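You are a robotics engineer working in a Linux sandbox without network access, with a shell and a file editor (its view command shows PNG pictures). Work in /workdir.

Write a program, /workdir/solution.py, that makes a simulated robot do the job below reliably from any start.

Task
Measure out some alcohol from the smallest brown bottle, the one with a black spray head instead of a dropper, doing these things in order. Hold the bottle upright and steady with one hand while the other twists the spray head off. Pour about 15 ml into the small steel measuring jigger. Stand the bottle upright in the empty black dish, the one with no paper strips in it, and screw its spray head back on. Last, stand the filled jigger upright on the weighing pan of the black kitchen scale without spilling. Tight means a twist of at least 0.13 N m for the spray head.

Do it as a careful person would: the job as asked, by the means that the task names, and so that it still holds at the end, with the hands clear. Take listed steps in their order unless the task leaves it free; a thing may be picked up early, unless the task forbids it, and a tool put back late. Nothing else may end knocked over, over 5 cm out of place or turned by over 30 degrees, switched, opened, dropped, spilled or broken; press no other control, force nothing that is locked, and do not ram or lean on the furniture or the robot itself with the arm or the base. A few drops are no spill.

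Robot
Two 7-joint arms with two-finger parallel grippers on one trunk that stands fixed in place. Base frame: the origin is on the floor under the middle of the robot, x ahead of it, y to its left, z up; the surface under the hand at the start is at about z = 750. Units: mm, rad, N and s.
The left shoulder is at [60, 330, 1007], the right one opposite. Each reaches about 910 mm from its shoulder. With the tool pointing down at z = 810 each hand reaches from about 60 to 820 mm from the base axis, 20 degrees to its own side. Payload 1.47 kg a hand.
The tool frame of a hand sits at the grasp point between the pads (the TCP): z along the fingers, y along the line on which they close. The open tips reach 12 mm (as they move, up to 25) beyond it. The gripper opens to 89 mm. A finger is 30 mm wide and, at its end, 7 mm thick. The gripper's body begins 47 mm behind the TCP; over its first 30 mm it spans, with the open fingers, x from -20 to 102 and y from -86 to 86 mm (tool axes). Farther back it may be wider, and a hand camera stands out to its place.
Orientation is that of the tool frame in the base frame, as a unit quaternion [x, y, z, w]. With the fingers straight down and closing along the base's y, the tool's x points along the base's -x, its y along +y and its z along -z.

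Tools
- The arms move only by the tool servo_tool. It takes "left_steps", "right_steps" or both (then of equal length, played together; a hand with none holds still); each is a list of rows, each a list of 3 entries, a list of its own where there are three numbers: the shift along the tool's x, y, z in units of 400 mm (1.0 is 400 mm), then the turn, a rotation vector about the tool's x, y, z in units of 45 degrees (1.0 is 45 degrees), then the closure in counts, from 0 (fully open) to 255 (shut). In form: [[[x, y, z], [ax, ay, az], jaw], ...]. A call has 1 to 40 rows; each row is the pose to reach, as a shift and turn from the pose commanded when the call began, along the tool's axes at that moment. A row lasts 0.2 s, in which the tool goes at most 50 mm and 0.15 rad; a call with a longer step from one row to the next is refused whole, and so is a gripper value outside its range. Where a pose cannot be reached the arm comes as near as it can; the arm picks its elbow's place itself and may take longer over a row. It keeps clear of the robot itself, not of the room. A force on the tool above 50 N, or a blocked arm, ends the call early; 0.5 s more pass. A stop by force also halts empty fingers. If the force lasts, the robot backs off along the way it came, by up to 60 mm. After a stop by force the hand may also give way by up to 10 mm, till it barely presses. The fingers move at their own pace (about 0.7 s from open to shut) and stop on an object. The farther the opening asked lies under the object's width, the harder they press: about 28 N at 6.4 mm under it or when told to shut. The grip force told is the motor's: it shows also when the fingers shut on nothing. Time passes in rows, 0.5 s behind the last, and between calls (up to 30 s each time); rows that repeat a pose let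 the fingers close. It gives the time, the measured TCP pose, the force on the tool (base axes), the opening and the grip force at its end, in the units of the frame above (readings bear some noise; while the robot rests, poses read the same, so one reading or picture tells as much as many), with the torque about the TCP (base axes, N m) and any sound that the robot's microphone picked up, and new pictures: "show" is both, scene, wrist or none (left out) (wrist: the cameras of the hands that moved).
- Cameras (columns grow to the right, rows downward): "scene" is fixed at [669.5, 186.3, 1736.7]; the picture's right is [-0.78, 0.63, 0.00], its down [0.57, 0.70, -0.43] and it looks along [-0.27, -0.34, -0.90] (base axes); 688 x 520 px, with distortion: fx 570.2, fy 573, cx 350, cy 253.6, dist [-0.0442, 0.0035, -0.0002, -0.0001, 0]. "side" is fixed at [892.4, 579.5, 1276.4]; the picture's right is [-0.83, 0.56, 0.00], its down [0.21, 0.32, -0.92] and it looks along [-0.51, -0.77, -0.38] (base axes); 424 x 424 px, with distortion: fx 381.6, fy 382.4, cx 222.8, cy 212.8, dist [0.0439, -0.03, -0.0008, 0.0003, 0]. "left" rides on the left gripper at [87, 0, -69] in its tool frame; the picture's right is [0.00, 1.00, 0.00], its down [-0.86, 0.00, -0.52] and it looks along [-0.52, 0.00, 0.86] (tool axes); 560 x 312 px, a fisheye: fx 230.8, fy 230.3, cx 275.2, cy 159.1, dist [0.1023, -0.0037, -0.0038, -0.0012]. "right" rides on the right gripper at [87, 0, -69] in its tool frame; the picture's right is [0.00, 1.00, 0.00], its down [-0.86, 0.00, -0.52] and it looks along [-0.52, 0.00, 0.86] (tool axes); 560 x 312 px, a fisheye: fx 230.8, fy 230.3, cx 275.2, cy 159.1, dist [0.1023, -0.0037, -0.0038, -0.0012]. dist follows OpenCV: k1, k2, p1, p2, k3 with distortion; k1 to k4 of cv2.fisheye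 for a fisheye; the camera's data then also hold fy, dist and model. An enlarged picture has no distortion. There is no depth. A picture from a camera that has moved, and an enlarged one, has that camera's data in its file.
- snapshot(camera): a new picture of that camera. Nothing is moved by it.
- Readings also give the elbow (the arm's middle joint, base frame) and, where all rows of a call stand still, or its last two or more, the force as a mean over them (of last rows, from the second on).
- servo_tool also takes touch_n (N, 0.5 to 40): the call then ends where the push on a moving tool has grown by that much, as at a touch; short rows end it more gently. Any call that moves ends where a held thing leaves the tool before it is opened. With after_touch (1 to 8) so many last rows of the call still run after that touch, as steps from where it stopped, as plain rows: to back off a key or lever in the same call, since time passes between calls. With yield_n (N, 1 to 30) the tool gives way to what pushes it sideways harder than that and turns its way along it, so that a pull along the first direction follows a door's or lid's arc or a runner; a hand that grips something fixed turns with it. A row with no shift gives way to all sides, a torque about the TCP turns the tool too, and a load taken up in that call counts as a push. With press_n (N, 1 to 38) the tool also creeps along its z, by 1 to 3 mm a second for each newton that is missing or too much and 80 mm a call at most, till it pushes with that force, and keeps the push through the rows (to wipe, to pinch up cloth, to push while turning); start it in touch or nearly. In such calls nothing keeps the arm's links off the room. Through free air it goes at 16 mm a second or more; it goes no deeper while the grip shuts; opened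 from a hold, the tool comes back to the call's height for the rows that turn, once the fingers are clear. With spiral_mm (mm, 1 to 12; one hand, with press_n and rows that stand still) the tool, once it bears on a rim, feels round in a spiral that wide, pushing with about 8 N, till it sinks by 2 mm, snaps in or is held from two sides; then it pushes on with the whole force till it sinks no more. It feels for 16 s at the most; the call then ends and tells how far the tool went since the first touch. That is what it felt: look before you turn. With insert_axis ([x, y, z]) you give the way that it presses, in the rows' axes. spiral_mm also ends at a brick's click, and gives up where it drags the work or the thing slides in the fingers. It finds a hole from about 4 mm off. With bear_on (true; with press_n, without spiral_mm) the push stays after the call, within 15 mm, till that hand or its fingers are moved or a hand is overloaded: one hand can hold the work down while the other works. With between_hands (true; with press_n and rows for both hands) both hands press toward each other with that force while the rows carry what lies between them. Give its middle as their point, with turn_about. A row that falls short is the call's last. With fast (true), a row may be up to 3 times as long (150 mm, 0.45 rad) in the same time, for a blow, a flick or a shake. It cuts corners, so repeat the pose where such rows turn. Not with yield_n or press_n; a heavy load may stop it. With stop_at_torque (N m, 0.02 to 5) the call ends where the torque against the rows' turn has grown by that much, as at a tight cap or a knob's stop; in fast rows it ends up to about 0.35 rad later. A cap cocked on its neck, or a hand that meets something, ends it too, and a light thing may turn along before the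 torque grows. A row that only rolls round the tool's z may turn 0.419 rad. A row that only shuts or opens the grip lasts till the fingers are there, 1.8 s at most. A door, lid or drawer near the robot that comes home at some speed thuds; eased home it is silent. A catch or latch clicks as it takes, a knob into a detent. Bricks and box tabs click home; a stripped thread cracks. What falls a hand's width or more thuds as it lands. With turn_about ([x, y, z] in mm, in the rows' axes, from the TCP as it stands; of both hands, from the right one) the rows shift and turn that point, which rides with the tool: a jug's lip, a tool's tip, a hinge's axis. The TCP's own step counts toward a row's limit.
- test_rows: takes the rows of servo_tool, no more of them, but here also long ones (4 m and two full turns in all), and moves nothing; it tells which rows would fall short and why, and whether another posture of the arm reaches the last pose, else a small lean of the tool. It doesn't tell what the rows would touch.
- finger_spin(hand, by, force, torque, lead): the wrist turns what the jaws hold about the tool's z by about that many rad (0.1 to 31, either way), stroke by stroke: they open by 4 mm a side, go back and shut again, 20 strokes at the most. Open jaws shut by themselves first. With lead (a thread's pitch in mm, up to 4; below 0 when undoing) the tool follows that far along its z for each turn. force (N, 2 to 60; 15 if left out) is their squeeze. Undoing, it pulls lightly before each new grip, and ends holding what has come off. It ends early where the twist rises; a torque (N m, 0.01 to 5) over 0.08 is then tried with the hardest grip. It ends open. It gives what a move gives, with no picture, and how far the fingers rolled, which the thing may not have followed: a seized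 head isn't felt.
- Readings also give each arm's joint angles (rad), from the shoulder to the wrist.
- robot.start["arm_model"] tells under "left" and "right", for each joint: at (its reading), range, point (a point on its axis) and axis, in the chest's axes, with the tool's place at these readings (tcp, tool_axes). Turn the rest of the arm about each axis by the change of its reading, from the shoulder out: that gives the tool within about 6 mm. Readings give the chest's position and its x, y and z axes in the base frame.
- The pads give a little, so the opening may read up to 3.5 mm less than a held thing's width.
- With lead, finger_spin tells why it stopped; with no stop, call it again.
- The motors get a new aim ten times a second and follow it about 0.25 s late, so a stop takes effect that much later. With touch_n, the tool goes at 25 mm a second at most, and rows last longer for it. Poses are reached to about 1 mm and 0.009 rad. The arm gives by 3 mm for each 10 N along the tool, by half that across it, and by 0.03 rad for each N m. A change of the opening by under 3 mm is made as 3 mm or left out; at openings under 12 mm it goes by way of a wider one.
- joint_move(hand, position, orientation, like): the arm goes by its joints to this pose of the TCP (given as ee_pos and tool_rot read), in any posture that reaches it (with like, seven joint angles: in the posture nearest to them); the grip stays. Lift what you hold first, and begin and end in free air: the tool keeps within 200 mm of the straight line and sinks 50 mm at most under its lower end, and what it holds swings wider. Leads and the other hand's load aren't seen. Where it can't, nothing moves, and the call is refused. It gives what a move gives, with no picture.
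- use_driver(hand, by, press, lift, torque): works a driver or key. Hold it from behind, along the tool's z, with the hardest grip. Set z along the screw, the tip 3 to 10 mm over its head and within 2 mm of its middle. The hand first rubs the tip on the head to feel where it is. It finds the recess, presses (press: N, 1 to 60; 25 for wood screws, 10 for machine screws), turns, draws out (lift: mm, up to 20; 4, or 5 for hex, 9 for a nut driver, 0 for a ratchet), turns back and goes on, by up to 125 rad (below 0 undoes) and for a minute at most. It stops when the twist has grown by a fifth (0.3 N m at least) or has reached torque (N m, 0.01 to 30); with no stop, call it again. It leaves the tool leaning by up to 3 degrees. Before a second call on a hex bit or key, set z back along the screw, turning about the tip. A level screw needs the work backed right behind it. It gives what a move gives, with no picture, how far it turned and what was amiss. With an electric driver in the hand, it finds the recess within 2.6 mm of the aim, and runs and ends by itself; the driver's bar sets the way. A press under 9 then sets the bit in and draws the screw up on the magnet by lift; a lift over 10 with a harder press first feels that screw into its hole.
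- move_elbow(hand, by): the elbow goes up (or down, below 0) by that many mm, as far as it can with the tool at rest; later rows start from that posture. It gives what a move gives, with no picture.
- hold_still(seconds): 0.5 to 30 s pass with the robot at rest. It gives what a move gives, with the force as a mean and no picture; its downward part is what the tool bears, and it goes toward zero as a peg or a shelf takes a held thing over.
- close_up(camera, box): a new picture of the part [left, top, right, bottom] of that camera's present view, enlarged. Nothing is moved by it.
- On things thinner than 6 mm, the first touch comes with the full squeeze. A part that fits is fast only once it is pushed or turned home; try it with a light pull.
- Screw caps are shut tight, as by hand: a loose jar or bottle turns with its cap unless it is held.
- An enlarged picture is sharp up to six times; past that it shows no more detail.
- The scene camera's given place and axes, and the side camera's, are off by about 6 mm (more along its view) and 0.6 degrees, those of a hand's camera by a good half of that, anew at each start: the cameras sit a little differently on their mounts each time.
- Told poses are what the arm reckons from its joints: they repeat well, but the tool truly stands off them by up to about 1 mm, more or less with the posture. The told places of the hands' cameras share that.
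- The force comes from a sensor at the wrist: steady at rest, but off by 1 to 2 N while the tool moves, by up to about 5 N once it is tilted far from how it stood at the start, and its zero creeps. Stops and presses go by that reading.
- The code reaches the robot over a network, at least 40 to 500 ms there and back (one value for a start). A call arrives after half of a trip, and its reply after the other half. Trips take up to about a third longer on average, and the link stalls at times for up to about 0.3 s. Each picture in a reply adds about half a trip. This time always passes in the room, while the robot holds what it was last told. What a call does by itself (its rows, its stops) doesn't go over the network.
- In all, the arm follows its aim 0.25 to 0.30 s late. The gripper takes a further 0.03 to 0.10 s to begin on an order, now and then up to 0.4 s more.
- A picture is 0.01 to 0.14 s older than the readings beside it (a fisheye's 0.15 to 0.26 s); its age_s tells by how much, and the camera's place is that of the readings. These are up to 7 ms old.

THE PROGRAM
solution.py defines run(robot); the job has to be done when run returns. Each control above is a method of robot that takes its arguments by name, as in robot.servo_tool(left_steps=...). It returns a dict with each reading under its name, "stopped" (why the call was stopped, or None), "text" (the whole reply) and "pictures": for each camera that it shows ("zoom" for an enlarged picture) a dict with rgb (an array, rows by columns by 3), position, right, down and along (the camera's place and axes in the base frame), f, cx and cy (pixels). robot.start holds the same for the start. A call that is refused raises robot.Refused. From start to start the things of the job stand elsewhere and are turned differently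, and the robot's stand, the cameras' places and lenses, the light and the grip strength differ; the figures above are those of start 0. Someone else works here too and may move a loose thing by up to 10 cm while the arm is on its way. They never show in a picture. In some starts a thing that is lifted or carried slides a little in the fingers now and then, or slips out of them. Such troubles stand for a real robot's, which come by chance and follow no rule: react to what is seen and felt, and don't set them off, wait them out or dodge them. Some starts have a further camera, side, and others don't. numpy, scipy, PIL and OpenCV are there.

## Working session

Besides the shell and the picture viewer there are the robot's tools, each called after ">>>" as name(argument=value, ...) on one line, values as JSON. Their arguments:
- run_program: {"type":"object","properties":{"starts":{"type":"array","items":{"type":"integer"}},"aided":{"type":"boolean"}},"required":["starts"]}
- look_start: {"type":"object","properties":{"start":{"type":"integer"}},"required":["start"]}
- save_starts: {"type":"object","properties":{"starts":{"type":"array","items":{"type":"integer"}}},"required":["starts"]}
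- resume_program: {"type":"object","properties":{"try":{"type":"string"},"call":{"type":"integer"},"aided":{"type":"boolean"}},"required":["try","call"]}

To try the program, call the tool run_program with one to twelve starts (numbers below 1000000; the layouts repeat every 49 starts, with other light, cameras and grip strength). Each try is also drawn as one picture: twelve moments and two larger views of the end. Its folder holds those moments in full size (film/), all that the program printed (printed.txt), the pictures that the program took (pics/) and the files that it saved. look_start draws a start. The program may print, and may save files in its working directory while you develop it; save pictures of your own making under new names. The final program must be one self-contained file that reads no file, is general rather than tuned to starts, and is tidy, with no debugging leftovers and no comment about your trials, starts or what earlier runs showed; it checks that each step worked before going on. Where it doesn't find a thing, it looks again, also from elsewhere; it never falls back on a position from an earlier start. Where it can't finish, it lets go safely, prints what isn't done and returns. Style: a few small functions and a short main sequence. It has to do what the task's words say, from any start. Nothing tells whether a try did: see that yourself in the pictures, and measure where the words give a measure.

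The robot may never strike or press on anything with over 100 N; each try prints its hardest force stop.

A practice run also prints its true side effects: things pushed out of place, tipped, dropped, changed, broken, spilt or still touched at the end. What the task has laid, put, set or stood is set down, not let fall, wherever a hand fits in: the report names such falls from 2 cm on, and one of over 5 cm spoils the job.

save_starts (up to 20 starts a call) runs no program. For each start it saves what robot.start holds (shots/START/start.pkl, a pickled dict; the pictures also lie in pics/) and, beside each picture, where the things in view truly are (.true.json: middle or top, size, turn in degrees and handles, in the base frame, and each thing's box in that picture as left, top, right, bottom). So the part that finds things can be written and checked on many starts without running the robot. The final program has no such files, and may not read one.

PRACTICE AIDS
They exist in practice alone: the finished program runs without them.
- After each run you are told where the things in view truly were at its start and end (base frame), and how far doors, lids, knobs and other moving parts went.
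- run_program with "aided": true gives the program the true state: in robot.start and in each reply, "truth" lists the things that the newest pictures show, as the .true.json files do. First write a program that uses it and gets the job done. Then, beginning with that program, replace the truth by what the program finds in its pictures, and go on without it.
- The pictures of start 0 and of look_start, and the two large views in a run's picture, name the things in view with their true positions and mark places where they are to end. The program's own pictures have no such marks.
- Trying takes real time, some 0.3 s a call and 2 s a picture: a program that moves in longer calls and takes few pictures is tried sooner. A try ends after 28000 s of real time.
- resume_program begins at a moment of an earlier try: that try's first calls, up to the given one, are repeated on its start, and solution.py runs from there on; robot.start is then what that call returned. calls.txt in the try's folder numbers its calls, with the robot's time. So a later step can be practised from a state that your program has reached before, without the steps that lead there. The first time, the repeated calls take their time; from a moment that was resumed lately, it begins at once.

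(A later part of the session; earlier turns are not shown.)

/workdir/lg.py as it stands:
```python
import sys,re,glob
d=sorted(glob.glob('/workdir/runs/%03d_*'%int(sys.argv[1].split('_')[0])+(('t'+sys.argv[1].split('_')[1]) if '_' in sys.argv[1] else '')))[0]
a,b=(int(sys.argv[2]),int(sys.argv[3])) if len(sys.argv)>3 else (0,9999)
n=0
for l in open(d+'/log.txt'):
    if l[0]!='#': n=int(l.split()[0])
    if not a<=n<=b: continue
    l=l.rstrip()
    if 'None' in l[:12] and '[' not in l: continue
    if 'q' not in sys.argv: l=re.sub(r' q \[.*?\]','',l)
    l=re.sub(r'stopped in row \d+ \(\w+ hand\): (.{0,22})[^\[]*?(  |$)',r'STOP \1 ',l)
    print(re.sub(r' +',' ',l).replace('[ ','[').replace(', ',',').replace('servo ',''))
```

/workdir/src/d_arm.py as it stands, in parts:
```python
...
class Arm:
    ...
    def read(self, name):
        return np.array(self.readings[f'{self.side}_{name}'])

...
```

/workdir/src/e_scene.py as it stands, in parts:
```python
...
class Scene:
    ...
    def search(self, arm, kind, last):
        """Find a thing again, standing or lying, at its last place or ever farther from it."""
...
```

```bash
cd /workdir && python lg.py 44_19 176 260 q | cut -c1-230
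```

```text
176 312.5 r joint [400. -519.6 1100.1 39.9 65.2] F [-0.1 -0.2 0.1] Tz 0.02 w 88.7 q [0.5 -0.8 -0.9 2.1 -0.2 1.3 -0.9] bottle[252,-189,755,0,-128]
177 314.1 l [258.1 -181.6 796.9 -130.6 15. ] F [-1. -0.2 0.9] Tz 0.09 w 62.1 q [0.5 0.7 0.3 2. 1.4 1.1 -2.6]
178 316.2 l [323.6 -116.2 850. -130.6 15. ] F [-1. -0.4 0.9] Tz 0.08 w 62.1 q [0.4 0.6 0.3 2. 1.2 1.3 -2.5]
179 317.8 l [324.1 -115.9 850.1 -130.5 14.9] F [-1.1 -0.3 1. ] Tz 0.09 w 88.7 q [0.4 0.6 0.3 2. 1.2 1.3 -2.5]
# fine bottle 0.34 [252.4 -188.6 755. 0. ] | true [252,-189,755,0,-128] v63
181 319.9 l [305.2 -138.8 1003. -130.6 15. ] F [-1. -0.3 0.9] Tz 0.09 w 88.7 q [0.3 0.3 0.3 2. 1.3 1.4 -2.3]
182 322.0 l joint [399.3 520.8 1099.8 -40.1 64.9] F [-0.2 -0.1 0.1] Tz 0.0 w 88.7 q [-0.5 -0.4 -0.2 2.1 0.4 1.3 -1.5]
183 329.8 r joint [284.6 -418.2 980.1 -7.1 73.7] F [0.3 0.2 -0.1] Tz 0.01 w 88.7 q [1.4 0.8 -2.5 2.5 -2.4 -1.2 1.8]
185 331.5 r joint [300.5 -304.9 980. 35.2 76. ] F [-0.1 -0.5 0. ] Tz 0.03 w 88.7 q [1.7 0.8 -2.4 2.5 -2.3 -1.4 1.5]
# rough fallen head (0.76 [287.2 -290.1 104. ]) (0.65 [187.2 -230.1 100. ]) (0.61 [187.2 -266.1 76. ]) (0.42 [291.2 -186.1 100. ]) | true [293,-313,746,90,14] v64
# fine fallen head 0.63 [285.2 -289.2 750. 103.2] | true [293,-313,746,90,14] v65
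# plan raise head [285.2 -289.2 750. 103.2] ((inf left 460.71) (inf right 460.71)) | true [293,-313,746,90,14]
# plan fallen head [285.2 -289.2 750. 103.2] ((inf left 434.20) (0.59 right 95.49)) | true [293,-313,746,90,14]
188 345.1 r joint [288.9 -328.1 1015.1 95.6 49.8] F [-0.4 0.2 0. ] Tz -0.06 w 88.7 q [1.7 0.1 -2.4 2.3 -2.6 -1.5 0.6]
# fine fallen head 0.62 [287.2 -288.4 750. 104. ] | true [293,-313,746,90,14] v66
190 349.5 r [290.5 -346.6 878.3 95.4 50.2] F [0. -0.3 0.1] Tz -0.02 w 88.7 q [1.8 -0.3 -2.4 2.3 -2.8 -1. 0.7]
# fine fallen head 0.59 [287.2 -288.4 750. 104. ] | true [293,-313,746,90,14] v67
192 353.6 r [290.5 -346.6 877.4 95.4 50.2] F [0. -0.2 0.1] Tz -0.02 w 59.7 q [1.8 -0.3 -2.4 2.3 -2.8 -1. 0.7]
193 355.8 r [287.5 -288.6 779.2 96.3 50. ] F [0. -0.3 0.5] Tz -0.02 w 59.7 q [2. -0.6 -2.4 2.4 -2.8 -0.7 0.7]
194 357.5 r [287.5 -288.7 779.4 96.3 50. ] F [0.1 -0.4 0.7] Tz -0.01 w 22.4 q [2. -0.6 -2.4 2.4 -2.8 -0.7 0.7] head[293,-314,746,90,11]
195 362.1 r [287.5 -288.8 919.3 96.3 50. ] F [0.1 0. -0.2] Tz -0.01 w 22.4 q [1.7 -0.1 -2.2 2.5 -2.6 -1.1 0.6] head[292,-314,886,90,11]
# bring fallen head 0.07 [370. -50. 919. 85.4 50. ] | true [292,-314,886,90,11]
196 365.3 r [370.1 -50.2 918.5 85.5 49.7] F [0.1 -0.1 0.4] Tz 0.0 w 22.4 q [2.4 -0.3 -2.1 2.2 -2.4 -0.6 1.4] head[370,-75,885,90,0]
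197 366.5 r [370.3 -50.1 919.8 85.5 50.2] F [-0.2 0.3 0.2] Tz -0.02 w 22.4 q [2.4 -0.3 -2.1 2.2 -2.4 -0.6 1.4] head[370,-75,886,90,0]
198 368.8 r [369.3 -49.7 823.8 85.5 50.2] F [-0.1 0. 0.3] Tz -0.02 w 22.4 q [2.5 -0.6 -2.2 2.3 -2.5 -0.3 1.2] head[369,-75,790,90,0]
199 374.4 r [370.2 -50.2 779.3 85.4 50.2] F [0.1 -0.3 0.8] Tz -0.01 w 22.4 q [2.5 -0.7 -2.2 2.3 -2.5 -0.2 1.2] STOP the force on the tool head[370,-75,745,90,0]
200 376.0 r [370.2 -50.2 779.2 85.5 49.9] F [-0.2 -0.1 0.2] Tz -0.02 w 60.0 q [2.5 -0.7 -2.2 2.3 -2.5 -0.2 1.2] head[369,-75,746,90,-1]
201 378.1 r [364.5 -107.5 878. 85.1 50.2] F [0. 0.2 0.1] Tz -0.01 w 60.0 q [2.2 -0.4 -2.1 2.4 -2.4 -0.6 1.2]
202 379.4 r [364.6 -107.5 878. 85.1 50.2] F [-0.1 0.4 -0.1] Tz -0.02 w 88.7 q [2.2 -0.4 -2.1 2.4 -2.4 -0.6 1.2]
# fine fallen head 0.64 [370. -49.2 750. 89.6] | true [369,-75,746,90,-1] v68
204 383.3 r [366.5 -88.1 1015.5 85.5 49.9] F [-0.4 -0.2 0.2] Tz -0.04 w 88.7 q [2. 0.2 -1.9 2.2 -2.1 -1.1 1.2]
# plan raise head [370. -49.2 750. 89.6] ((0.52 left 90.37) (1.23 right 88.68)) | true [369,-75,746,90,-1]
205 389.7 r joint [399.7 -520. 1099.8 40.3 65. ] F [-0.2 -0.1 0.4] Tz 0.02 w 88.7 q [0.8 -1.1 -0.9 2.1 -0.6 1.4 -0.7]
206 394.1 l joint [369.5 -39.1 1026.2 90.6 97.9] F [-0.3 0.2 0.2] Tz 0.01 w 88.7 q [-1. -1. 1.2 1.9 1. 1.7 1.7]
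# fine fallen head 0.63 [368.8 -48.4 750. 89.6] | true [369,-75,746,90,-1] v69
208 397.9 l [370.3 -34.2 895.5 90.4 97.9] F [-0.3 0.1 0.1] Tz 0.02 w 88.7 q [-1. -1.1 1.4 2.1 1.2 1.5 1.6]
# fine fallen head 0.57 [369.6 -48. 750. 89.6] | true [369,-75,746,90,-1] v70
210 401.9 l [370.4 -34.3 895.9 90.4 97.9] F [-0.2 0.1 0.1] Tz 0.01 w 44.4 q [-1. -1.1 1.4 2.1 1.2 1.5 1.6]
211 404.0 l [369.5 -45.2 776.8 90.4 97.9] F [0. 0.2 0.2] Tz 0.0 w 44.4 q [-1. -1.2 1.7 2.2 1.5 1.3 1.5]
212 405.3 l [368.8 -46.4 777. 90.4 98.1] F [-0.3 0.2 0.2] Tz 0.01 w 21.9 q [-1. -1.2 1.7 2.2 1.5 1.3 1.5] head[369,-75,745,90,0]
213 409.9 l [368.9 -45.8 917.1 90.4 98.2] F [-0.3 0.2 -0.2] Tz 0.0 w 21.9 q [-1. -1.1 1.4 2.1 1.2 1.5 1.6] head[369,-74,885,90,0]
# bring head 2.78 [249.5 -180.9 973.1 -29.1 8. ] | true [369,-74,885,90,0]
214 418.1 l [248.7 -180.3 972.1 -29.4 8.3] F [-0.8 -0.5 -0.3] Tz 0.12 w 21.9 q [-0.3 -0.7 1.6 2.3 -1.6 0.5 2.7] head[263,-188,903,0,-170]
215 419.3 l [249.9 -181. 974.1 -29. 7.8] F [-0.8 -0.7 -0.2] Tz 0.14 w 21.9 q [-0.3 -0.7 1.6 2.3 -1.6 0.5 2.7] head[264,-190,905,0,-170]
216 420.6 l [249.8 -181.1 944.7 -29. 7.8] F [-0.8 -0.5 0. ] Tz 0.12 w 21.9 q [-0.3 -0.8 1.7 2.3 -1.7 0.5 2.7] head[264,-189,876,0,-170]
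217 425.9 l [249.5 -181.1 903.7 -28.9 8. ] F [-0.6 -0.6 -0.1] Tz 0.1 w 21.9 q [-0.5 -0.6 2. 2.3 -1.8 0.7 2.8] STOP the force on the tool head[263,-190,835,0,-170]
218 427.1 l [248.9 -181.3 915.3 -29. 8.1] F [-0.8 -0.6 -0.4] Tz 0.12 w 21.9 q [-0.5 -0.6 2. 2.3 -1.8 0.7 2.8] head[263,-189,846,0,-170]
219 428.2 l [253.1 -180.1 916. -29. 8.1] F [-0.9 -0.5 -0.2] Tz 0.11 w 21.9 q [-0.5 -0.6 2. 2.3 -1.8 0.7 2.8] head[267,-188,847,0,-170]
220 434.9 l [249.5 -181.6 859.2 -29.1 7.7] F [-0.8 -0.6 -0.1] Tz 0.13 w 21.9 q [-0.8 -0.6 2.4 2.3 -1.8 0.9 2.9] bottle[242,-189,755,0,-133] head[264,-190,790,1,-170]
221 437.0 l [250. -181.4 850.6 -29.1 8.1] F [-0.4 -0.3 0.8] Tz 0.1 w 21.9 q [-0.9 -0.6 2.4 2.3 -1.8 0.9 2.9] STOP the force on the tool bottle[242,-190,755,0,-134] head[264,-190,782,0,-170]
222 438.6 l [249.7 -180.8 851.7 -29.2 8. ] F [-0.3 -0.5 2.5] Tz 0.11 w 49.6 q [-0.9 -0.6 2.4 2.3 -1.8 0.9 2.9] bottle[237,-195,754,10,-135] head[312,-180,751,110,-22]
223 440.8 l [179.5 -141.4 871.8 -29.1 8.2] F [-0.8 -0.4 0. ] Tz 0.09 w 49.6 q [-1. -0.4 2.8 2.4 -1.7 1.2 2.8] left hand out of reach,approached as far as the arm can bottle[242,-190,755,0,-135] head[312,-180,751,110,-21]
# FAILED the left hand could not go where it should
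224 442.1 r [400. -520. 1099.8 40.2 64.9] F [0.1 -0.2 0.1] Tz 0.03 w 60.0 q [0.8 -1.1 -0.9 2.1 -0.6 1.4 -0.7]
225 446.1 r [399.5 -520.4 1009.6 40.2 65. ] F [0. 0.3 0.4] Tz 0.0 w 60.0 q [0.8 -1.2 -1.1 2.3 -0.7 1.3 -0.7]
226 447.7 r [399.6 -520.4 1009.9 40.1 64.9] F [-0.1 0. 0.7] Tz 0.01 w 88.7 q [0.8 -1.2 -1.1 2.3 -0.7 1.3 -0.7]
227 448.9 r joint [400.2 -520.4 1099.7 39.8 65.1] F [0.5 0. 0.1] Tz 0.03 w 88.7 q [0.8 -1.1 -0.9 2.1 -0.5 1.4 -0.7]
228 450.2 l [179.9 -141.7 872.1 -29.1 8.2] F [-0.6 -0.4 -0.2] Tz 0.1 w 60.0 q [-1. -0.4 2.8 2.4 -1.7 1.2 2.8]
229 451.2 l [180. -141.6 872.1 -29.1 8.2] F [-0.7 -0.5 -0.2] Tz 0.11 w 60.0 q [-1. -0.4 2.8 2.4 -1.7 1.2 2.8] left hand out of reach,approached as far as the arm can
```

```bash
cd /workdir && python ev.py 42; python ev.py 44; for s in 7 8 9 11 13 17 18 20; do echo -n "$s: "; grep "# pour" runs/044_start$s/log.txt | awk '{printf "%s:%.1f ", $3, $4}' | tail -c 150; echo; done; cat runs/044_start8/printed.txt | tail -20
```

```text
7 | slid(0.90,-1.3) FAILED the right arm cannot make a move: it found no way there; nothing moved 144:LOSS 144:heard | pour 87.50 [8.2, 10.4, 11.4, 15.3] turned 
8 | 92:LOSS 92:heard slid(0.86,1.6) 153:search fallen head 157:search fallen head 166:LOSS 172:search fallen head 181:LOSS 181:heard 187:search fallen head 197:LOSS 197:heard 203:search fallen head 213:LOSS 219:search fallen head 229:LOSS 229:heard 235:search fallen head final 18.73 FAILED the jigger holds about 19 ml | pour 80.00 [9.5, 11.4, 13.1, 15.7] turned 360.14
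9 | slid(0.88,0.6) FAILED the right arm cannot make a move: it found no way there; nothing moved | pour 87.50 [8.2, 9.8, 13.5, 14.2] turned 
10 | slid(0.88,2.0) final 17.16 | pour 87.50 [10.8, 9.5, 13.5, 15.7] turned 361.66
11 | slid(0.91,1.0) FAILED the right arm cannot make a move: it found no way there; nothing moved | pour 86.00 [4.8, 6.8, 10.8, 14.2] turned 
12 | slid(0.84,-1.7) FAILED the right arm cannot make a move: it found no way there; nothing moved | pour 89.00 [9.2, 12.8, 13.1, 16.4] turned 
13 | slid(0.81,1.3) FAILED the right arm cannot make a move: it found no way there; nothing moved | pour 89.00 [10.1, 12.4, 13.8, 16.8] turned 
14 | slid(0.90,-0.4) final 17.94 | pour 87.50 [7.9, 9.8, 12.4, 15.3] turned 361.91
15 | slid(0.91,-0.3) final 17.55 | pour 87.50 [7.6, 10.4, 12.8, 14.9] turned 362.09
16 | slid(0.90,0.3) final 17.55 | pour 87.50 [7.6, 10.1, 12.8, 14.2] turned 363.60
7 | 41:LOSS 48:search fallen bottle 48:search bottle 103:LOSS 103:heard slid(0.90,-2.3) 176:search fallen head 186:LOSS 186:heard 193:search fallen head final 14.55 | pour 86.00 [4.8, 5.9, 9.8, 12.4] turned 431.95
8 | slid(0.80,-4.7) final 13.83 | pour 84.50 [4.3, 6.8, 9.2, 12.1] turned 364.37
9 | slid(0.88,-0.3) final 16.40 | pour 86.00 [5.9, 8.2, 9.8, 12.8] turned 362.84
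11 | slid(0.91,1.0) final 17.55 | pour 87.50 [6.8, 9.8, 11.8, 14.2] turned 431.54
12 | slid(0.84,1.0) FAILED the right hand could not go where it should | pour 86.00 [8.9, 9.8, 11.1, 13.8] turned 420.31
13 | slid(0.86,0.4) final 14.91 | pour 86.00 [6.2, 8.2, 10.1, 12.8] turned 362.13
17 | 25:LOSS 25:heard 32:search fallen jigger 32:search jigger 124:LOSS 124:heard slid(0.88,0.6) 197:search fallen head final 14.91 | pour 86.00 [5.9, 7.3, 10.1, 12.4] turned 431.76
18 | slid(0.91,-0.7) final 15.28 | pour 86.00 [5.9, 8.6, 9.2, 12.4] turned 362.16
19 | 31:search dish slid(0.88,0.3) 186:search fallen head FAILED the left hand could not go where it should | pour 87.50 [8.6, 9.8, 11.4, 14.2] turned 
20 | slid(0.90,0.3) final 16.02 | pour 86.00 [6.2, 7.9, 10.1, 13.8] turned 363.32
7: 5.00:0.2 66.50:0.0 68.00:0.0 69.50:0.2 71.00:0.2 72.50:0.2 74.00:0.0 75.50:0.2 77.00:0.4 78.50:1.6 80.00:3.3 81.50:4.8 83.00:5.9 84.50:9.8 86.00:12.4 
8: .50:0.0 65.00:0.0 66.50:0.0 68.00:0.0 69.50:0.0 71.00:0.0 72.50:0.0 74.00:0.0 75.50:0.0 77.00:10.4 78.50:4.5 80.00:4.3 81.50:6.8 83.00:9.2 84.50:12.1 
9: 5.00:0.2 66.50:0.2 68.00:0.0 69.50:0.2 71.00:0.0 72.50:0.0 74.00:0.0 75.50:0.2 77.00:0.2 78.50:2.5 80.00:2.3 81.50:5.9 83.00:8.2 84.50:9.8 86.00:12.8 
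11: .50:0.4 68.00:0.4 69.50:0.2 71.00:0.4 72.50:0.2 74.00:0.4 75.50:0.4 77.00:0.2 78.50:0.2 80.00:2.3 81.50:5.4 83.00:6.8 84.50:9.8 86.00:11.8 87.50:14.2 
13: .00:0.4 66.50:0.7 68.00:0.7 69.50:0.7 71.00:0.7 72.50:0.4 74.00:0.7 75.50:0.4 77.00:0.4 78.50:2.3 80.00:3.8 81.50:6.2 83.00:8.2 84.50:10.1 86.00:12.8 
17: .00:0.4 66.50:0.4 68.00:0.7 69.50:0.4 71.00:0.7 72.50:0.7 74.00:0.7 75.50:0.4 77.00:0.4 78.50:2.0 80.00:2.0 81.50:5.9 83.00:7.3 84.50:10.1 86.00:12.4 
18: 5.00:0.0 66.50:0.0 68.00:0.2 69.50:0.2 71.00:0.0 72.50:0.0 74.00:0.0 75.50:0.0 77.00:0.0 78.50:0.2 80.00:2.0 81.50:5.9 83.00:8.6 84.50:9.2 86.00:12.4 
20: .00:0.0 66.50:0.0 68.00:0.0 69.50:0.0 71.00:0.0 72.50:0.0 74.00:0.0 75.50:0.0 77.00:1.3 78.50:2.0 80.00:4.3 81.50:6.2 83.00:7.9 84.50:10.1 86.00:13.8 [ WARN:0@0.011] global loadsave.cpp:275 findDecoder imread_('/workdir/runs/042_start7/display.png'): can't open/read file: check file path/integrity
[ WARN:0@0.012] global loadsave.cpp:275 findDecoder imread_('/workdir/runs/042_start8/display.png'): can't open/read file: check file path/integrity
[ WARN:0@0.012] global loadsave.cpp:275 findDecoder imread_('/workdir/runs/042_start9/display.png'): can't open/read file: check file path/integrity
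[ WARN:0@0.013] global loadsave.cpp:275 findDecoder imread_('/workdir/runs/042_start10/display.png'): can't open/read file: check file path/integrity
[ WARN:0@0.013] global loadsave.cpp:275 findDecoder imread_('/workdir/runs/042_start11/display.png'): can't open/read file: check file path/integrity
[ WARN:0@0.014] global loadsave.cpp:275 findDecoder imread_('/workdir/runs/042_start12/display.png'): can't open/read file: check file path/integrity
[ WARN:0@0.014] global loadsave.cpp:275 findDecoder imread_('/workdir/runs/042_start13/display.png'): can't open/read file: check file path/integrity
[ WARN:0@0.015] global loadsave.cpp:275 findDecoder imread_('/workdir/runs/042_start14/display.png'): can't open/read file: check file path/integrity
[ WARN:0@0.015] global loadsave.cpp:275 findDecoder imread_('/workdir/runs/042_start15/display.png'): can't open/read file: check file path/integrity
[ WARN:0@0.016] global loadsave.cpp:275 findDecoder imread_('/workdir/runs/042_start16/display.png'): can't open/read file: check file path/integrity
```

View /workdir/v/d.png

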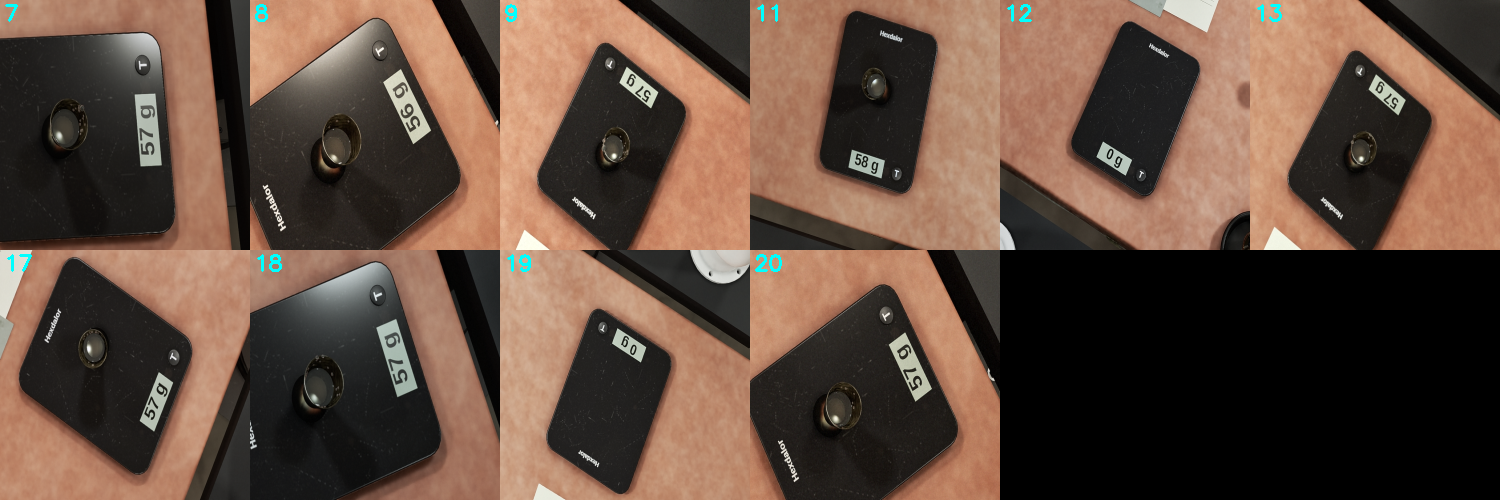

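```bash
cd /workdir && cat > t20.py <<'E'
import re,glob,numpy as np
for d in sorted(glob.glob('runs/0[234]*_*')):
    try: L=open(d+'/log.txt').read().splitlines()
    except: continue
    last={}; w={'l':88,'r':88}
    for l in L:
        if l[0]=='#': continue
        m=re.search(r' w (\S+) ',l); p=l.split()
        prev=dict(w)
        if m: w[p[2]]=float(m[1])
        for k,v in re.findall(r'(bottle|jigger|dish|scale)\[(.*?)\]',l):
            v=np.array(v.split(','),float)
            if k in last and np.hypot(*(v-last[k])[:2])>6 and v[2]<772 and last[k][2]<772 and (min(prev.values())>50 and min(w.values())>50 or k in('dish','scale')): print(d,p[0],k,last[k],v)
            last[k]=v
E
python t20.py; ls runs | wc -l
```

```text
runs/029_start1 49 jigger [ 500.  -80.  750.    0. -129.] [ 503.  -69.  750.    4. -125.]
runs/029_start1 50 jigger [ 503.  -69.  750.    4. -125.] [541. -57. 745.  91. -93.]
runs/029_start3 50 jigger [501. -51. 750.   0.  18.] [502. -45. 750.   0.  21.]
runs/029_start3 51 jigger [502. -45. 750.   0.  21.] [540. -35. 743.  90.  96.]
runs/029_start5 50 jigger [ 520. -111.  750.    0.  -12.] [ 594. -103.  750.    0.  -12.]
runs/044_start13 61 jigger [510. -59. 750.   0. -99.] [527. -70. 750.   0. -90.]
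76
```

```bash
cd /workdir && python lg.py 44_13 52 72 | cut -c1-200; echo; python lg.py 29_5 40 56 | cut -c1-200
```

```text
52 104.1 r [394.9 -111.9 845.1 -46.4 15.1] F [-0.1 0.6 -0.6] Tz -0.05 w 89.0
# fine bottle 0.80 [461.2 -182. 750. 0. ] | true [462,-180,750,0,-100] v25
54 106.1 r [414.3 -132.7 998.1 -46.7 15. ] F [0.1 0.8 -0.6] Tz -0.1 w 89.0
# plan bottle [461.2 -182. 750. 0. ] ((1.98 right -29.83) (1.80 left -71.07)) | true [462,-180,750,0,-100]
55 111.5 r joint [399.2 -520.2 1100. 39.9 65. ] F [0.2 0.3 0. ] Tz -0.01 w 89.0
56 115.6 l joint [439.6 -120.3 997.4 -71.2 14.9] F [-0.1 0.1 0.2] Tz -0.01 w 89.0
# fine bottle 0.55 [461.2 -178. 750. 0. ] | true [462,-180,750,0,-100] v26
58 117.6 l [430.6 -91.5 845.7 -71.1 14.9] F [-0.1 0.1 0.2] Tz 0.0 w 89.0
# fine bottle 0.81 [461.2 -178.8 750. 0. ] | true [462,-180,750,0,-100] v27
60 119.2 l [430.4 -91.7 845.8 -71.1 15. ] F [-0.1 0.1 0.3] Tz -0.01 w 62.1
61 121.4 l [459.2 -171.8 791.5 -71.2 15. ] F [-0.1 0. 0.2] Tz -0.01 w 62.1 jigger[527,-70,750,0,-90]
62 122.9 l [459.2 -171.7 791.6 -71.1 15. ] F [-0.1 0. 0.3] Tz 0.0 w 37.1
63 126.4 r joint [461.3 -178.9 992.5 -71. 90.2] F [0. 0.4 -0.1] Tz 0.0 w 89.0
64 127.9 r [461.3 -179. 992.7 -70.9 90.2] F [-0.1 0.3 -0.2] Tz -0.01 w 40.0
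65 130.4 r [461.4 -179.2 883.5 -106.4 89.9] F [-0.2 0.3 0.1] Tz 0.0 w 40.0
66 133.5 r [461.1 -178. 843.2 -106.4 89.9] F [0. 0.3 -0.2] Tz 0.0 w 40.0
67 135.0 r [461.6 -178.8 843.2 -105.8 89.8] F [-0.9 0.4 0.2] Tz -0.01 w 22.1
68 137.8 r [460.6 -179.1 843.7 -36.4 90.3] F [-3.1 -1.6 1.4] Tz -0.03 w 22.1 bottle[463,-180,750,0,-100] head[463,-180,761,0,-31]
69 139.1 r [461.4 -178.4 843.7 -36.4 90.3] F [0.1 0. -0.1] Tz 0.0 w 32.0 bottle[462,-181,750,0,-100] head[462,-181,761,0,-31]
70 141.8 r [461.6 -178.6 843.4 -106. 90. ] F [-0.4 0.2 0. ] Tz 0.0 w 32.0
71 143.1 r [461.4 -178.5 843.4 -106. 90. ] F [-0.5 0.2 0.2] Tz 0.01 w 21.8 bottle[462,-180,750,0,-100] head[462,-180,761,0,-31]
72 145.8 r [460. -178.4 844.1 -36. 90.2] F [-2.7 -0.2 0.2] Tz -0.01 w 21.8 bottle[463,-180,750,0,-100] head[463,-180,762,0,39]

40 94.8 r [627. -162.2 846. 76.1 15.2] F [0.2 0.9 0.2] Tz 0.0 w 88.7
# sight bottle 0.85 0.52 [651. -71.5 750. 0. ] | true [650,-70,750,0,-18]
43 96.7 r [633.3 -133.1 997.5 76.1 15. ] F [0.3 0.9 -0.1] Tz 0.01 w 88.7
# take bottle ((0.82 left 14.95)) | true [650,-70,750,0,-18]
44 99.7 r joint [399.7 -519.8 1100. 40. 65. ] F [0.3 0.6 -0.4] Tz -0.01 w 88.7
45 103.4 l joint [587.5 -88.4 997.6 15.1 15.1] F [0.6 0.1 0.2] Tz -0.01 w 88.7
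46 105.0 l [560.1 -96.3 845.4 14.7 15.1] F [0.5 0.2 -0.1] Tz -0.05 w 88.7
# sight bottle 0.74 0.48 [652. -70. 750. 0.] | true [650,-70,750,0,-18]
49 106.9 l [560.1 -96.2 845.7 14.6 15.1] F [0.5 0.4 -0.2] Tz -0.07 w 61.9
50 108.8 l [636.1 -84.8 837.3 14.6 18.8] F [0.1 0.4 4.1] Tz -0.09 w 61.9 STOP the force on the tool jigger[594,-103,750,0,-12]
# FAILED the left hand could not go where it should
```

```bash
cd /workdir && python lg.py 44_12 136 200 | cut -c1-200; python lg.py 44_13 146 182 | cut -c1-200
```

```text
136 219.6 l [278.6 -90.8 841.7 -137.1 15.2] F [-0.5 -2.3 -1.3] Tz -0.17 w 36.0 bottle[270,-99,796,4,-122]
137 224.8 l [278.9 -90.4 800.7 -137. 15.1] F [-0.5 -2.3 -0.3] Tz -0.19 w 36.0 STOP the force on the tool bottle[270,-98,755,4,-122]
138 226.0 l [278.8 -90.4 800.7 -137. 15.1] F [-0.4 -2.4 -0.6] Tz -0.2 w 54.4 bottle[272,-97,755,0,-122]
139 227.0 l [278.8 -90.7 796.9 -137. 14.8] F [-0.5 -2.2 -0.5] Tz -0.17 w 54.4
140 228.4 l [278.7 -90.6 797. -137. 14.8] F [-0.6 -1.9 -0.4] Tz -0.16 w 36.0
141 232.2 r joint [441.2 -192.1 1478.3 -161.6 -157.7] F [0.6 -0.2 -0.8] Tz 0.07 w 21.8 head[481,-189,1464,106,55]
142 235.4 r joint [369.5 -285.6 1329.6 -39.9 21.2] F [0.3 -0.3 -0.5] Tz 0.0 w 21.8 head[399,-310,1286,68,16]
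143 237.4 r joint [324.6 -215.9 1145.8 -88.1 65.3] F [0. -0.4 -0.1] Tz 0.01 w 21.8 head[341,-233,1071,34,-69]
144 243.0 r joint [273.1 -96.2 997.7 -137.3 90.1] F [0.5 -0.3 -0.2] Tz 0.01 w 21.8 head[273,-96,916,1,-109]
# neck bottle 0.52 [274.7 -86.7 755. 0. ] [273. -96. 755. 0.] | true [272,-97,755,0,-122] v46
146 244.9 r [274.8 -86.6 960.5 -101.8 90.1] F [-0.1 -0.5 -0.1] Tz 0.0 w 21.8 head[274,-87,879,1,-73]
147 250.4 r [274.2 -86.7 916.8 -101.9 90. ] F [0.2 -0.6 0.7] Tz 0.01 w 21.8 STOP the force on the tool head[274,-87,835,1,-73]
148 251.4 r [274.1 -86.6 928.9 -101.9 89.9] F [-0.1 -0.2 0.1] Tz 0.0 w 21.8 head[274,-87,847,1,-73]
149 252.4 r [278.8 -86.6 928.7 -101.9 89.9] F [0.1 -0.4 -0.2] Tz 0.0 w 21.8 head[279,-87,847,1,-73]
150 256.1 r [278.4 -86.9 903.5 -101.9 90.2] F [0.9 0.4 0.7] Tz 0.0 w 21.8 STOP the force on the tool head[278,-87,821,1,-73]
151 257.2 r [277.6 -86.8 915.6 -101.9 90.2] F [1. 0. 0.] Tz 0.0 w 21.8 head[278,-87,834,1,-73]
152 258.2 r [276.3 -84. 915.6 -101.9 89.9] F [0.4 -0.2 -0.2] Tz 0.0 w 21.8 bottle[273,-97,755,0,-122] head[276,-84,834,1,-73]
153 260.8 r [277.4 -82.7 900.2 -101.9 90.2] F [0.4 -0.2 0.1] Tz 0.01 w 21.8 STOP the force on the tool bottle[272,-97,755,0,-122] head[277,-83,818,1,-73]
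154 261.8 r [276.7 -83.1 912.8 -102.3 89.8] F [-0.1 0.2 -0.4] Tz 0.0 w 21.8 head[277,-84,831,1,-74]
155 262.8 r [273.4 -83.7 912. -101.6 90.5] F [0.4 -0.5 -0.3] Tz 0.0 w 21.8 head[273,-83,830,1,-73]
156 265.0 r [272.8 -83. 902. -102.1 90.3] F [0.2 -0.1 0.3] Tz 0.01 w 21.8 STOP the force on the tool head[273,-83,820,1,-73]
157 266.0 r [273. -83.6 913.7 -102.2 89.6] F [0.1 -0.3 -0.4] Tz 0.0 w 21.8 head[273,-84,832,1,-73]
158 267.0 r [271.9 -85.7 915. -102.2 90.4] F [0.3 2.4 0. ] Tz 0.0 w 21.8 head[272,-86,833,1,-73]
159 269.2 r [271.3 -86.5 904.2 -101.8 90.5] F [0.8 1.3 0. ] Tz 0.01 w 21.8 STOP the force on the tool bottle[271,-98,755,0,-122] head[271,-86,822,2,-73]
160 270.3 r [270.4 -87.3 916.2 -101.8 90. ] F [-0.4 1.8 1. ] Tz 0.0 w 21.8 bottle[272,-98,755,0,-122] head[270,-87,834,1,-73]
161 271.3 r [273.7 -89.7 916.7 -102.1 89.7] F [-0.8 0.2 2.8] Tz 0.0 w 21.8 head[274,-90,835,1,-73]
162 272.4 r [273.6 -89.8 916.6 -102.1 89.6] F [-0.2 -1. 0.7] Tz 0.01 w 21.8 STOP the force on the tool 
163 273.4 r [273.5 -90. 928.7 -102.1 90. ] F [0.1 -0.3 0. ] Tz 0.0 w 21.8 bottle[272,-97,755,0,-122] head[273,-90,847,1,-73]
164 274.4 r [276.7 -89.5 928.7 -102.1 90. ] F [0.1 -0.5 -0.1] Tz 0.0 w 21.8 head[276,-90,846,1,-73]
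165 276.7 r [276.7 -89.5 916.8 -102.1 90. ] F [0. -0.9 0.4] Tz 0.0 w 21.8 STOP the force on the tool bottle[272,-98,755,0,-122] head[277,-90,835,1,-73]
166 277.7 r [276.2 -89.8 929.2 -102.1 89.9] F [0.1 -0.2 -0.2] Tz 0.0 w 21.8 bottle[272,-97,755,0,-122] head[277,-90,847,1,-73]
167 278.8 r [282.1 -86.3 927.9 -101.6 90. ] F [-0.3 -0.2 -0.5] Tz 0.0 w 21.8 bottle[272,-98,755,0,-122] head[282,-86,846,1,-73]
168 282.8 r [282.6 -85.9 898.5 -102.1 90.1] F [0.6 -0.3 0.4] Tz 0.01 w 21.8 STOP the force on the tool head[282,-86,816,1,-73]
169 283.8 r [281.2 -87.1 910.6 -102.1 90. ] F [0.4 -0.4 -0.1] Tz 0.01 w 21.8 bottle[272,-97,755,0,-122] head[281,-87,829,1,-73]
170 284.8 r [280.5 -82.5 910.8 -102.1 90.3] F [0.1 -0.3 0.1] Tz 0.01 w 21.8 bottle[272,-98,755,0,-122] head[281,-82,828,2,-73]
171 287.5 r [280. -81.2 896.1 -102.1 90.1] F [0.2 0. -0.1] Tz 0.0 w 21.8 STOP the force on the tool head[280,-81,814,1,-73]
172 288.5 r [279.7 -81.6 908.3 -102.1 89.7] F [0.1 -0.4 0. ] Tz 0.01 w 21.8 head[280,-82,826,1,-73]
173 289.5 r [276.1 -80. 908. -102.1 90.4] F [0. -0.1 0.1] Tz 0.0 w 21.8 bottle[272,-97,755,0,-122] head[276,-80,826,2,-74]
174 292.0 r [276. -80.1 896.6 -101.6 89.8] F [0.1 0. 0.3] Tz 0.01 w 21.8 STOP the force on the tool bottle[272,-98,755,0,-122] head[276,-80,815,1,-73]
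175 293.0 r [275.2 -80.7 909.4 -101.6 89.8] F [0.1 -0.4 0. ] Tz 0.0 w 21.8 head[275,-81,827,1,-73]
176 294.0 r [271.8 -80.4 908.3 -102.2 90.1] F [0.6 -0.3 -0.3] Tz 0.01 w 21.8 bottle[272,-97,755,0,-122] head[271,-80,826,1,-74]
177 296.3 r [271.7 -80.9 897.9 -102.2 90.2] F [-0.9 0.9 0.4] Tz 0.0 w 21.8 STOP the force on the tool bottle[272,-98,755,0,-122] head[271,-81,816,2,-74]
178 297.3 r [271.6 -80.9 909.8 -102.3 89.7] F [0.6 -0.5 -0.3] Tz 0.0 w 21.8 bottle[272,-97,755,0,-122] head[271,-81,828,1,-74]
179 298.3 r [267.7 -84.2 909.5 -101.8 89.8] F [0.1 -0.3 0.1] Tz 0.0 w 21.8 head[268,-84,828,1,-73]
180 300.5 r [267.7 -83.7 899.2 -101.8 90.7] F [0.1 0.4 0.3] Tz 0.01 w 21.8 STOP the force on the tool bottle[272,-98,755,0,-122] head[268,-83,817,2,-73]
181 301.5 r [267.2 -84.4 911.5 -101.8 90.2] F [0.1 -0.3 -0.2] Tz 0.0 w 21.8 bottle[272,-97,755,0,-122] head[267,-84,829,2,-73]
182 302.5 r [268.1 -88.1 911.7 -102.3 90.6] F [-0.4 2.1 -0.1] Tz 0.01 w 21.8 bottle[272,-98,755,0,-122] head[268,-88,829,2,-74]
183 304.4 r [268.8 -87.8 904.3 -101.8 90.2] F [-0.6 2.2 -0.2] Tz 0.01 w 21.8 STOP the force on the tool bottle[272,-99,755,0,-122] head[269,-88,822,2,-73]
184 305.4 r [268.1 -89. 916.7 -101.8 89.7] F [0.2 1.2 1. ] Tz 0.0 w 21.8 head[268,-89,835,1,-73]
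185 306.4 r [271.6 -93.1 915.7 -102.3 89.6] F [0.4 -0.7 -0.1] Tz 0.0 w 21.8 bottle[272,-98,755,0,-122] head[272,-93,833,1,-74]
186 308.6 r [271.3 -92.9 903.6 -101.8 90.1] F [0.3 -1.5 -0.7] Tz 0.01 w 21.8 STOP the force on the tool head[271,-93,822,2,-73]
187 309.6 r [271.1 -92.7 916.4 -101.8 90.4] F [0. -0.8 0.5] Tz 0.0 w 21.8 head[271,-92,834,2,-73]
188 310.6 r [275.8 -93.7 915. -102.3 89.7] F [-0.9 -0.9 -0.2] Tz 0.01 w 21.8 bottle[273,-97,755,0,-122] head[276,-94,833,1,-74]
189 313.7 r [275.3 -93.1 895.2 -101.8 90.1] F [-0.4 -1.2 -0.7] Tz 0.0 w 21.8 STOP the force on the tool head[275,-93,813,1,-73]
190 314.7 r [275.3 -92.3 907.8 -101.8 90.3] F [-0.8 -1.6 -0.2] Tz 0.01 w 21.8 bottle[274,-97,755,0,-122] head[275,-92,825,1,-73]
191 315.8 r [278.8 -92.1 907.1 -101.8 89.8] F [-4.3 -3. 1.1] Tz 0.0 w 21.8 bottle[276,-96,755,0,-122] head[278,-92,825,1,-73]
192 318.3 r [279.5 -90.5 892.5 -102.2 89.8] F [-1.1 -1.9 -0.7] Tz 0.0 w 21.8 STOP the force on the tool bottle[277,-95,755,0,-122] head[280,-91,811,1,-74]
193 319.5 r [280.8 -88.8 892.9 -102.2 89.8] F [0.2 -0.6 -0.2] Tz 0.0 w 39.4 bottle[276,-95,755,0,-122] head[276,-96,774,17,-78]
194 320.5 r [274.5 -87.4 888. -102.2 90.2] F [0.1 -0.7 -0.2] Tz 0.01 w 40.1 bottle[277,-95,755,0,-122] head[276,-96,774,17,-76]
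195 323.3 r [274.2 -86.6 851.1 -101.8 90. ] F [-0.1 -0.5 0. ] Tz 0.01 w 39.4 head[276,-96,774,17,-75]
196 324.7 r [275.6 -87. 851.5 -101.8 90. ] F [3.1 -2.3 0.3] Tz 0.03 w 22.1 bottle[274,-95,755,0,-122] head[274,-98,773,12,-57]
197 329.9 r [279.5 -89.6 850.6 -101.3 90.6] F [0.8 -1.1 0.1] Tz 0.01 w 22.1 STOP it sank and bears agai bottle[278,-97,755,0,-122] head[277,-100,772,11,-57]
198 334.7 r [282.7 -92.9 850.2 -171.9 90.1] F [6.9 -11.8 3.8] Tz 0.1 w 22.1 bottle[275,-94,755,0,-122] head[271,-95,772,12,-127]
# turned 69.85 False
199 336.8 r [283.6 -93.9 849.9 -172.3 90.2] F [0. -0.3 -0.4] Tz 0.0 w 31.6 bottle[278,-97,755,0,-122] head[278,-97,768,0,-131]
200 339.4 r [279.8 -89. 849.9 -101.7 91.1] F [0.1 -0.3 -0.1] Tz 0.0 w 31.6 head[278,-97,769,0,-129]
146 255.2 r joint [659.7 -292.4 1079.6 160.7 143.2] F [0. 0.2 -0.1] Tz -0.05 w 21.8 bottle[318,-256,755,0,-133] head[697,-289,1025,61,120]
147 260.1 r joint [318.3 -253.8 998.6 -104.4 90. ] F [-0.2 -0.2 -0.4] Tz -0.02 w 21.8 head[318,-256,915,0,-107]
# neck bottle 0.79 [317. -254.1 755. 0. ] [318. -253.8 755. 0. ] | true [318,-256,755,0,-133] v51
149 262.3 r [316.6 -254. 959.1 -69.6 89.6] F [-0.2 0.2 -0.1] Tz 0.0 w 21.8 head[318,-256,876,0,-73]
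150 269.1 r [317.1 -254. 900.2 -69.8 90.1] F [-0.3 0.2 -0.1] Tz 0.0 w 21.8 head[318,-256,817,0,-73]
151 275.5 r [316.9 -254.1 852.4 -69.3 90.4] F [-0.3 0. 0.4] Tz -0.01 w 21.8 STOP the force on the tool head[318,-256,768,0,-72]
152 283.3 r [320.5 -254.2 852.2 -69.2 90.6] F [-0.7 0.4 0.1] Tz 0.0 w 21.8 STOP it sank and bears agai bottle[322,-256,755,0,-133] head[322,-256,768,0,-72]
153 287.8 r [321.6 -254.5 851.9 -139.4 90.3] F [2. -0.6 -0.2] Tz 0.01 w 21.8 bottle[321,-255,755,0,-133] head[321,-255,768,0,-142]
# turned 69.87 False
154 289.2 r [320.2 -254. 851.7 -139.4 89.6] F [0. 0.1 -0.2] Tz -0.01 w 32.0 bottle[322,-255,755,0,-133] head[322,-255,768,0,-142]
155 291.9 r [321.3 -254.4 849.7 -69.4 90.1] F [-0.2 0.1 -0.2] Tz 0.0 w 32.0
156 293.2 r [320.9 -254.4 849.7 -69.4 90.1] F [-0.5 -0.1 -0.1] Tz 0.0 w 21.8
157 297.7 r [321.7 -254.3 849.1 -139.8 89.8] F [1.7 -1.4 0. ] Tz 0.02 w 21.8 bottle[321,-255,755,0,-133] head[321,-255,767,0,148]
# turned 140.11 False
158 299.0 r [320.3 -253.9 848.8 -139.8 89.9] F [-0.2 0.1 0. ] Tz 0.0 w 32.0 bottle[322,-255,755,0,-133] head[322,-255,767,0,148]
159 301.7 r [320.4 -253.6 849.5 -69.6 89.7] F [-0.1 0. -0.5] Tz 0.0 w 32.0
160 303.0 r [320.3 -253.8 849.5 -69.6 89.7] F [-0.6 -0.3 -0.3] Tz 0.0 w 22.1
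161 307.5 r [321.8 -254. 848.9 -139.3 89.6] F [2.7 -1.9 -0.3] Tz 0.01 w 22.1 bottle[321,-255,755,0,-133] head[321,-255,767,1,78]
# turned 209.87 False
162 308.8 r [320.2 -253.8 848.8 -139.4 90. ] F [0.1 0.2 -0.1] Tz 0.0 w 32.0 bottle[322,-255,755,0,-133] head[322,-255,767,0,78]
163 311.6 r [321.1 -253.7 849.7 -69.3 90. ] F [0. 0.1 -0.3] Tz 0.0 w 32.0
164 312.9 r [321. -253.7 849.7 -69.4 90. ] F [-0.5 -0.3 -0.3] Tz 0.0 w 22.1
165 317.4 r [321.6 -254.5 848.9 -139.8 89.8] F [2.7 -0.6 -0.3] Tz 0.02 w 22.1 bottle[321,-256,755,0,-133] head[321,-256,766,0,8]
# turned 280.11 False
166 318.7 r [320.9 -253.8 848.7 -139.8 89.8] F [0. 0. -0.4] Tz 0.0 w 32.0 bottle[322,-255,755,0,-133] head[322,-255,766,0,8]
167 321.4 r [321.3 -254.2 849.9 -69.3 90. ] F [0. 0.3 0. ] Tz -0.01 w 32.0
168 322.7 r [321. -254.2 849.8 -69.3 90.1] F [-1. 0. -0.1] Tz 0.0 w 21.8
169 327.6 r [321.2 -254.1 849.2 -139.5 89.9] F [2.4 -2.3 -0.4] Tz 0.19 w 21.8 bottle[321,-255,755,0,-133] head[321,-255,766,0,-62]
# turned 350.09 False
170 329.0 r [321.2 -254.2 849.2 -139.5 89.9] F [-0.2 0. -0.3] Tz 0.0 w 32.0 bottle[322,-255,755,0,-133] head[322,-256,766,0,-62]
171 331.7 r [320.9 -253.7 849.7 -69.6 90. ] F [-0.2 0.4 -0.6] Tz -0.01 w 32.0 head[322,-255,766,0,-62]
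172 333.0 r [320.8 -253.7 849.7 -69.6 90. ] F [-0.9 -0.1 -0.2] Tz 0.0 w 22.1
173 335.1 r [320.2 -253.8 849.7 -81.6 90. ] F [0.3 0.4 -0.2] Tz -0.04 w 22.1 STOP the torque grew by the bottle[321,-255,755,0,-133] head[321,-255,765,0,-73]
# turned 362.13 True
174 336.4 r [320.2 -253.8 849.7 -81.4 90. ] F [0.3 0. 0. ] Tz 0.0 w 44.8 bottle[321,-255,755,0,-134]
175 338.1 r [317.3 -254.6 998.5 -81.6 90. ] F [-0.2 0. -0.4] Tz 0.0 w 44.8 bottle[321,-255,755,0,-133]
176 339.6 r [317.3 -254.6 998.3 -81.4 90. ] F [-0.2 0.3 -0.2] Tz 0.0 w 89.0
177 343.4 r joint [400.7 -520.2 1100. 40. 64.9] F [-0.4 0.1 -0.3] Tz -0.03 w 89.0
178 344.9 l [323.2 -245.9 796.9 -104.8 15.4] F [0. 0.2 0.3] Tz -0.01 w 62.4
179 347.0 l [341.1 -162.4 850.1 -104.9 15. ] F [0. -0.1 0.3] Tz -0.02 w 62.4
180 348.5 l [341.1 -162.5 850.2 -104.9 15. ] F [0. 0. 0.4] Tz -0.02 w 89.0
# fine bottle 0.63 [320.8 -253.4 755. 0. ] | true [321,-255,755,0,-133] v52
182 350.5 l [333.9 -190.4 1003.2 -104.8 15.2] F [0.1 -0.2 0.2] Tz -0.05 w 89.0
# in dish True | true [318,-256,750,0,-110]
# plan jigger [526. -68.6 750. 0. ] ((0.75 left -12.61) (0.50 right 75.45)) | true [527,-70,750,0,-90]
```

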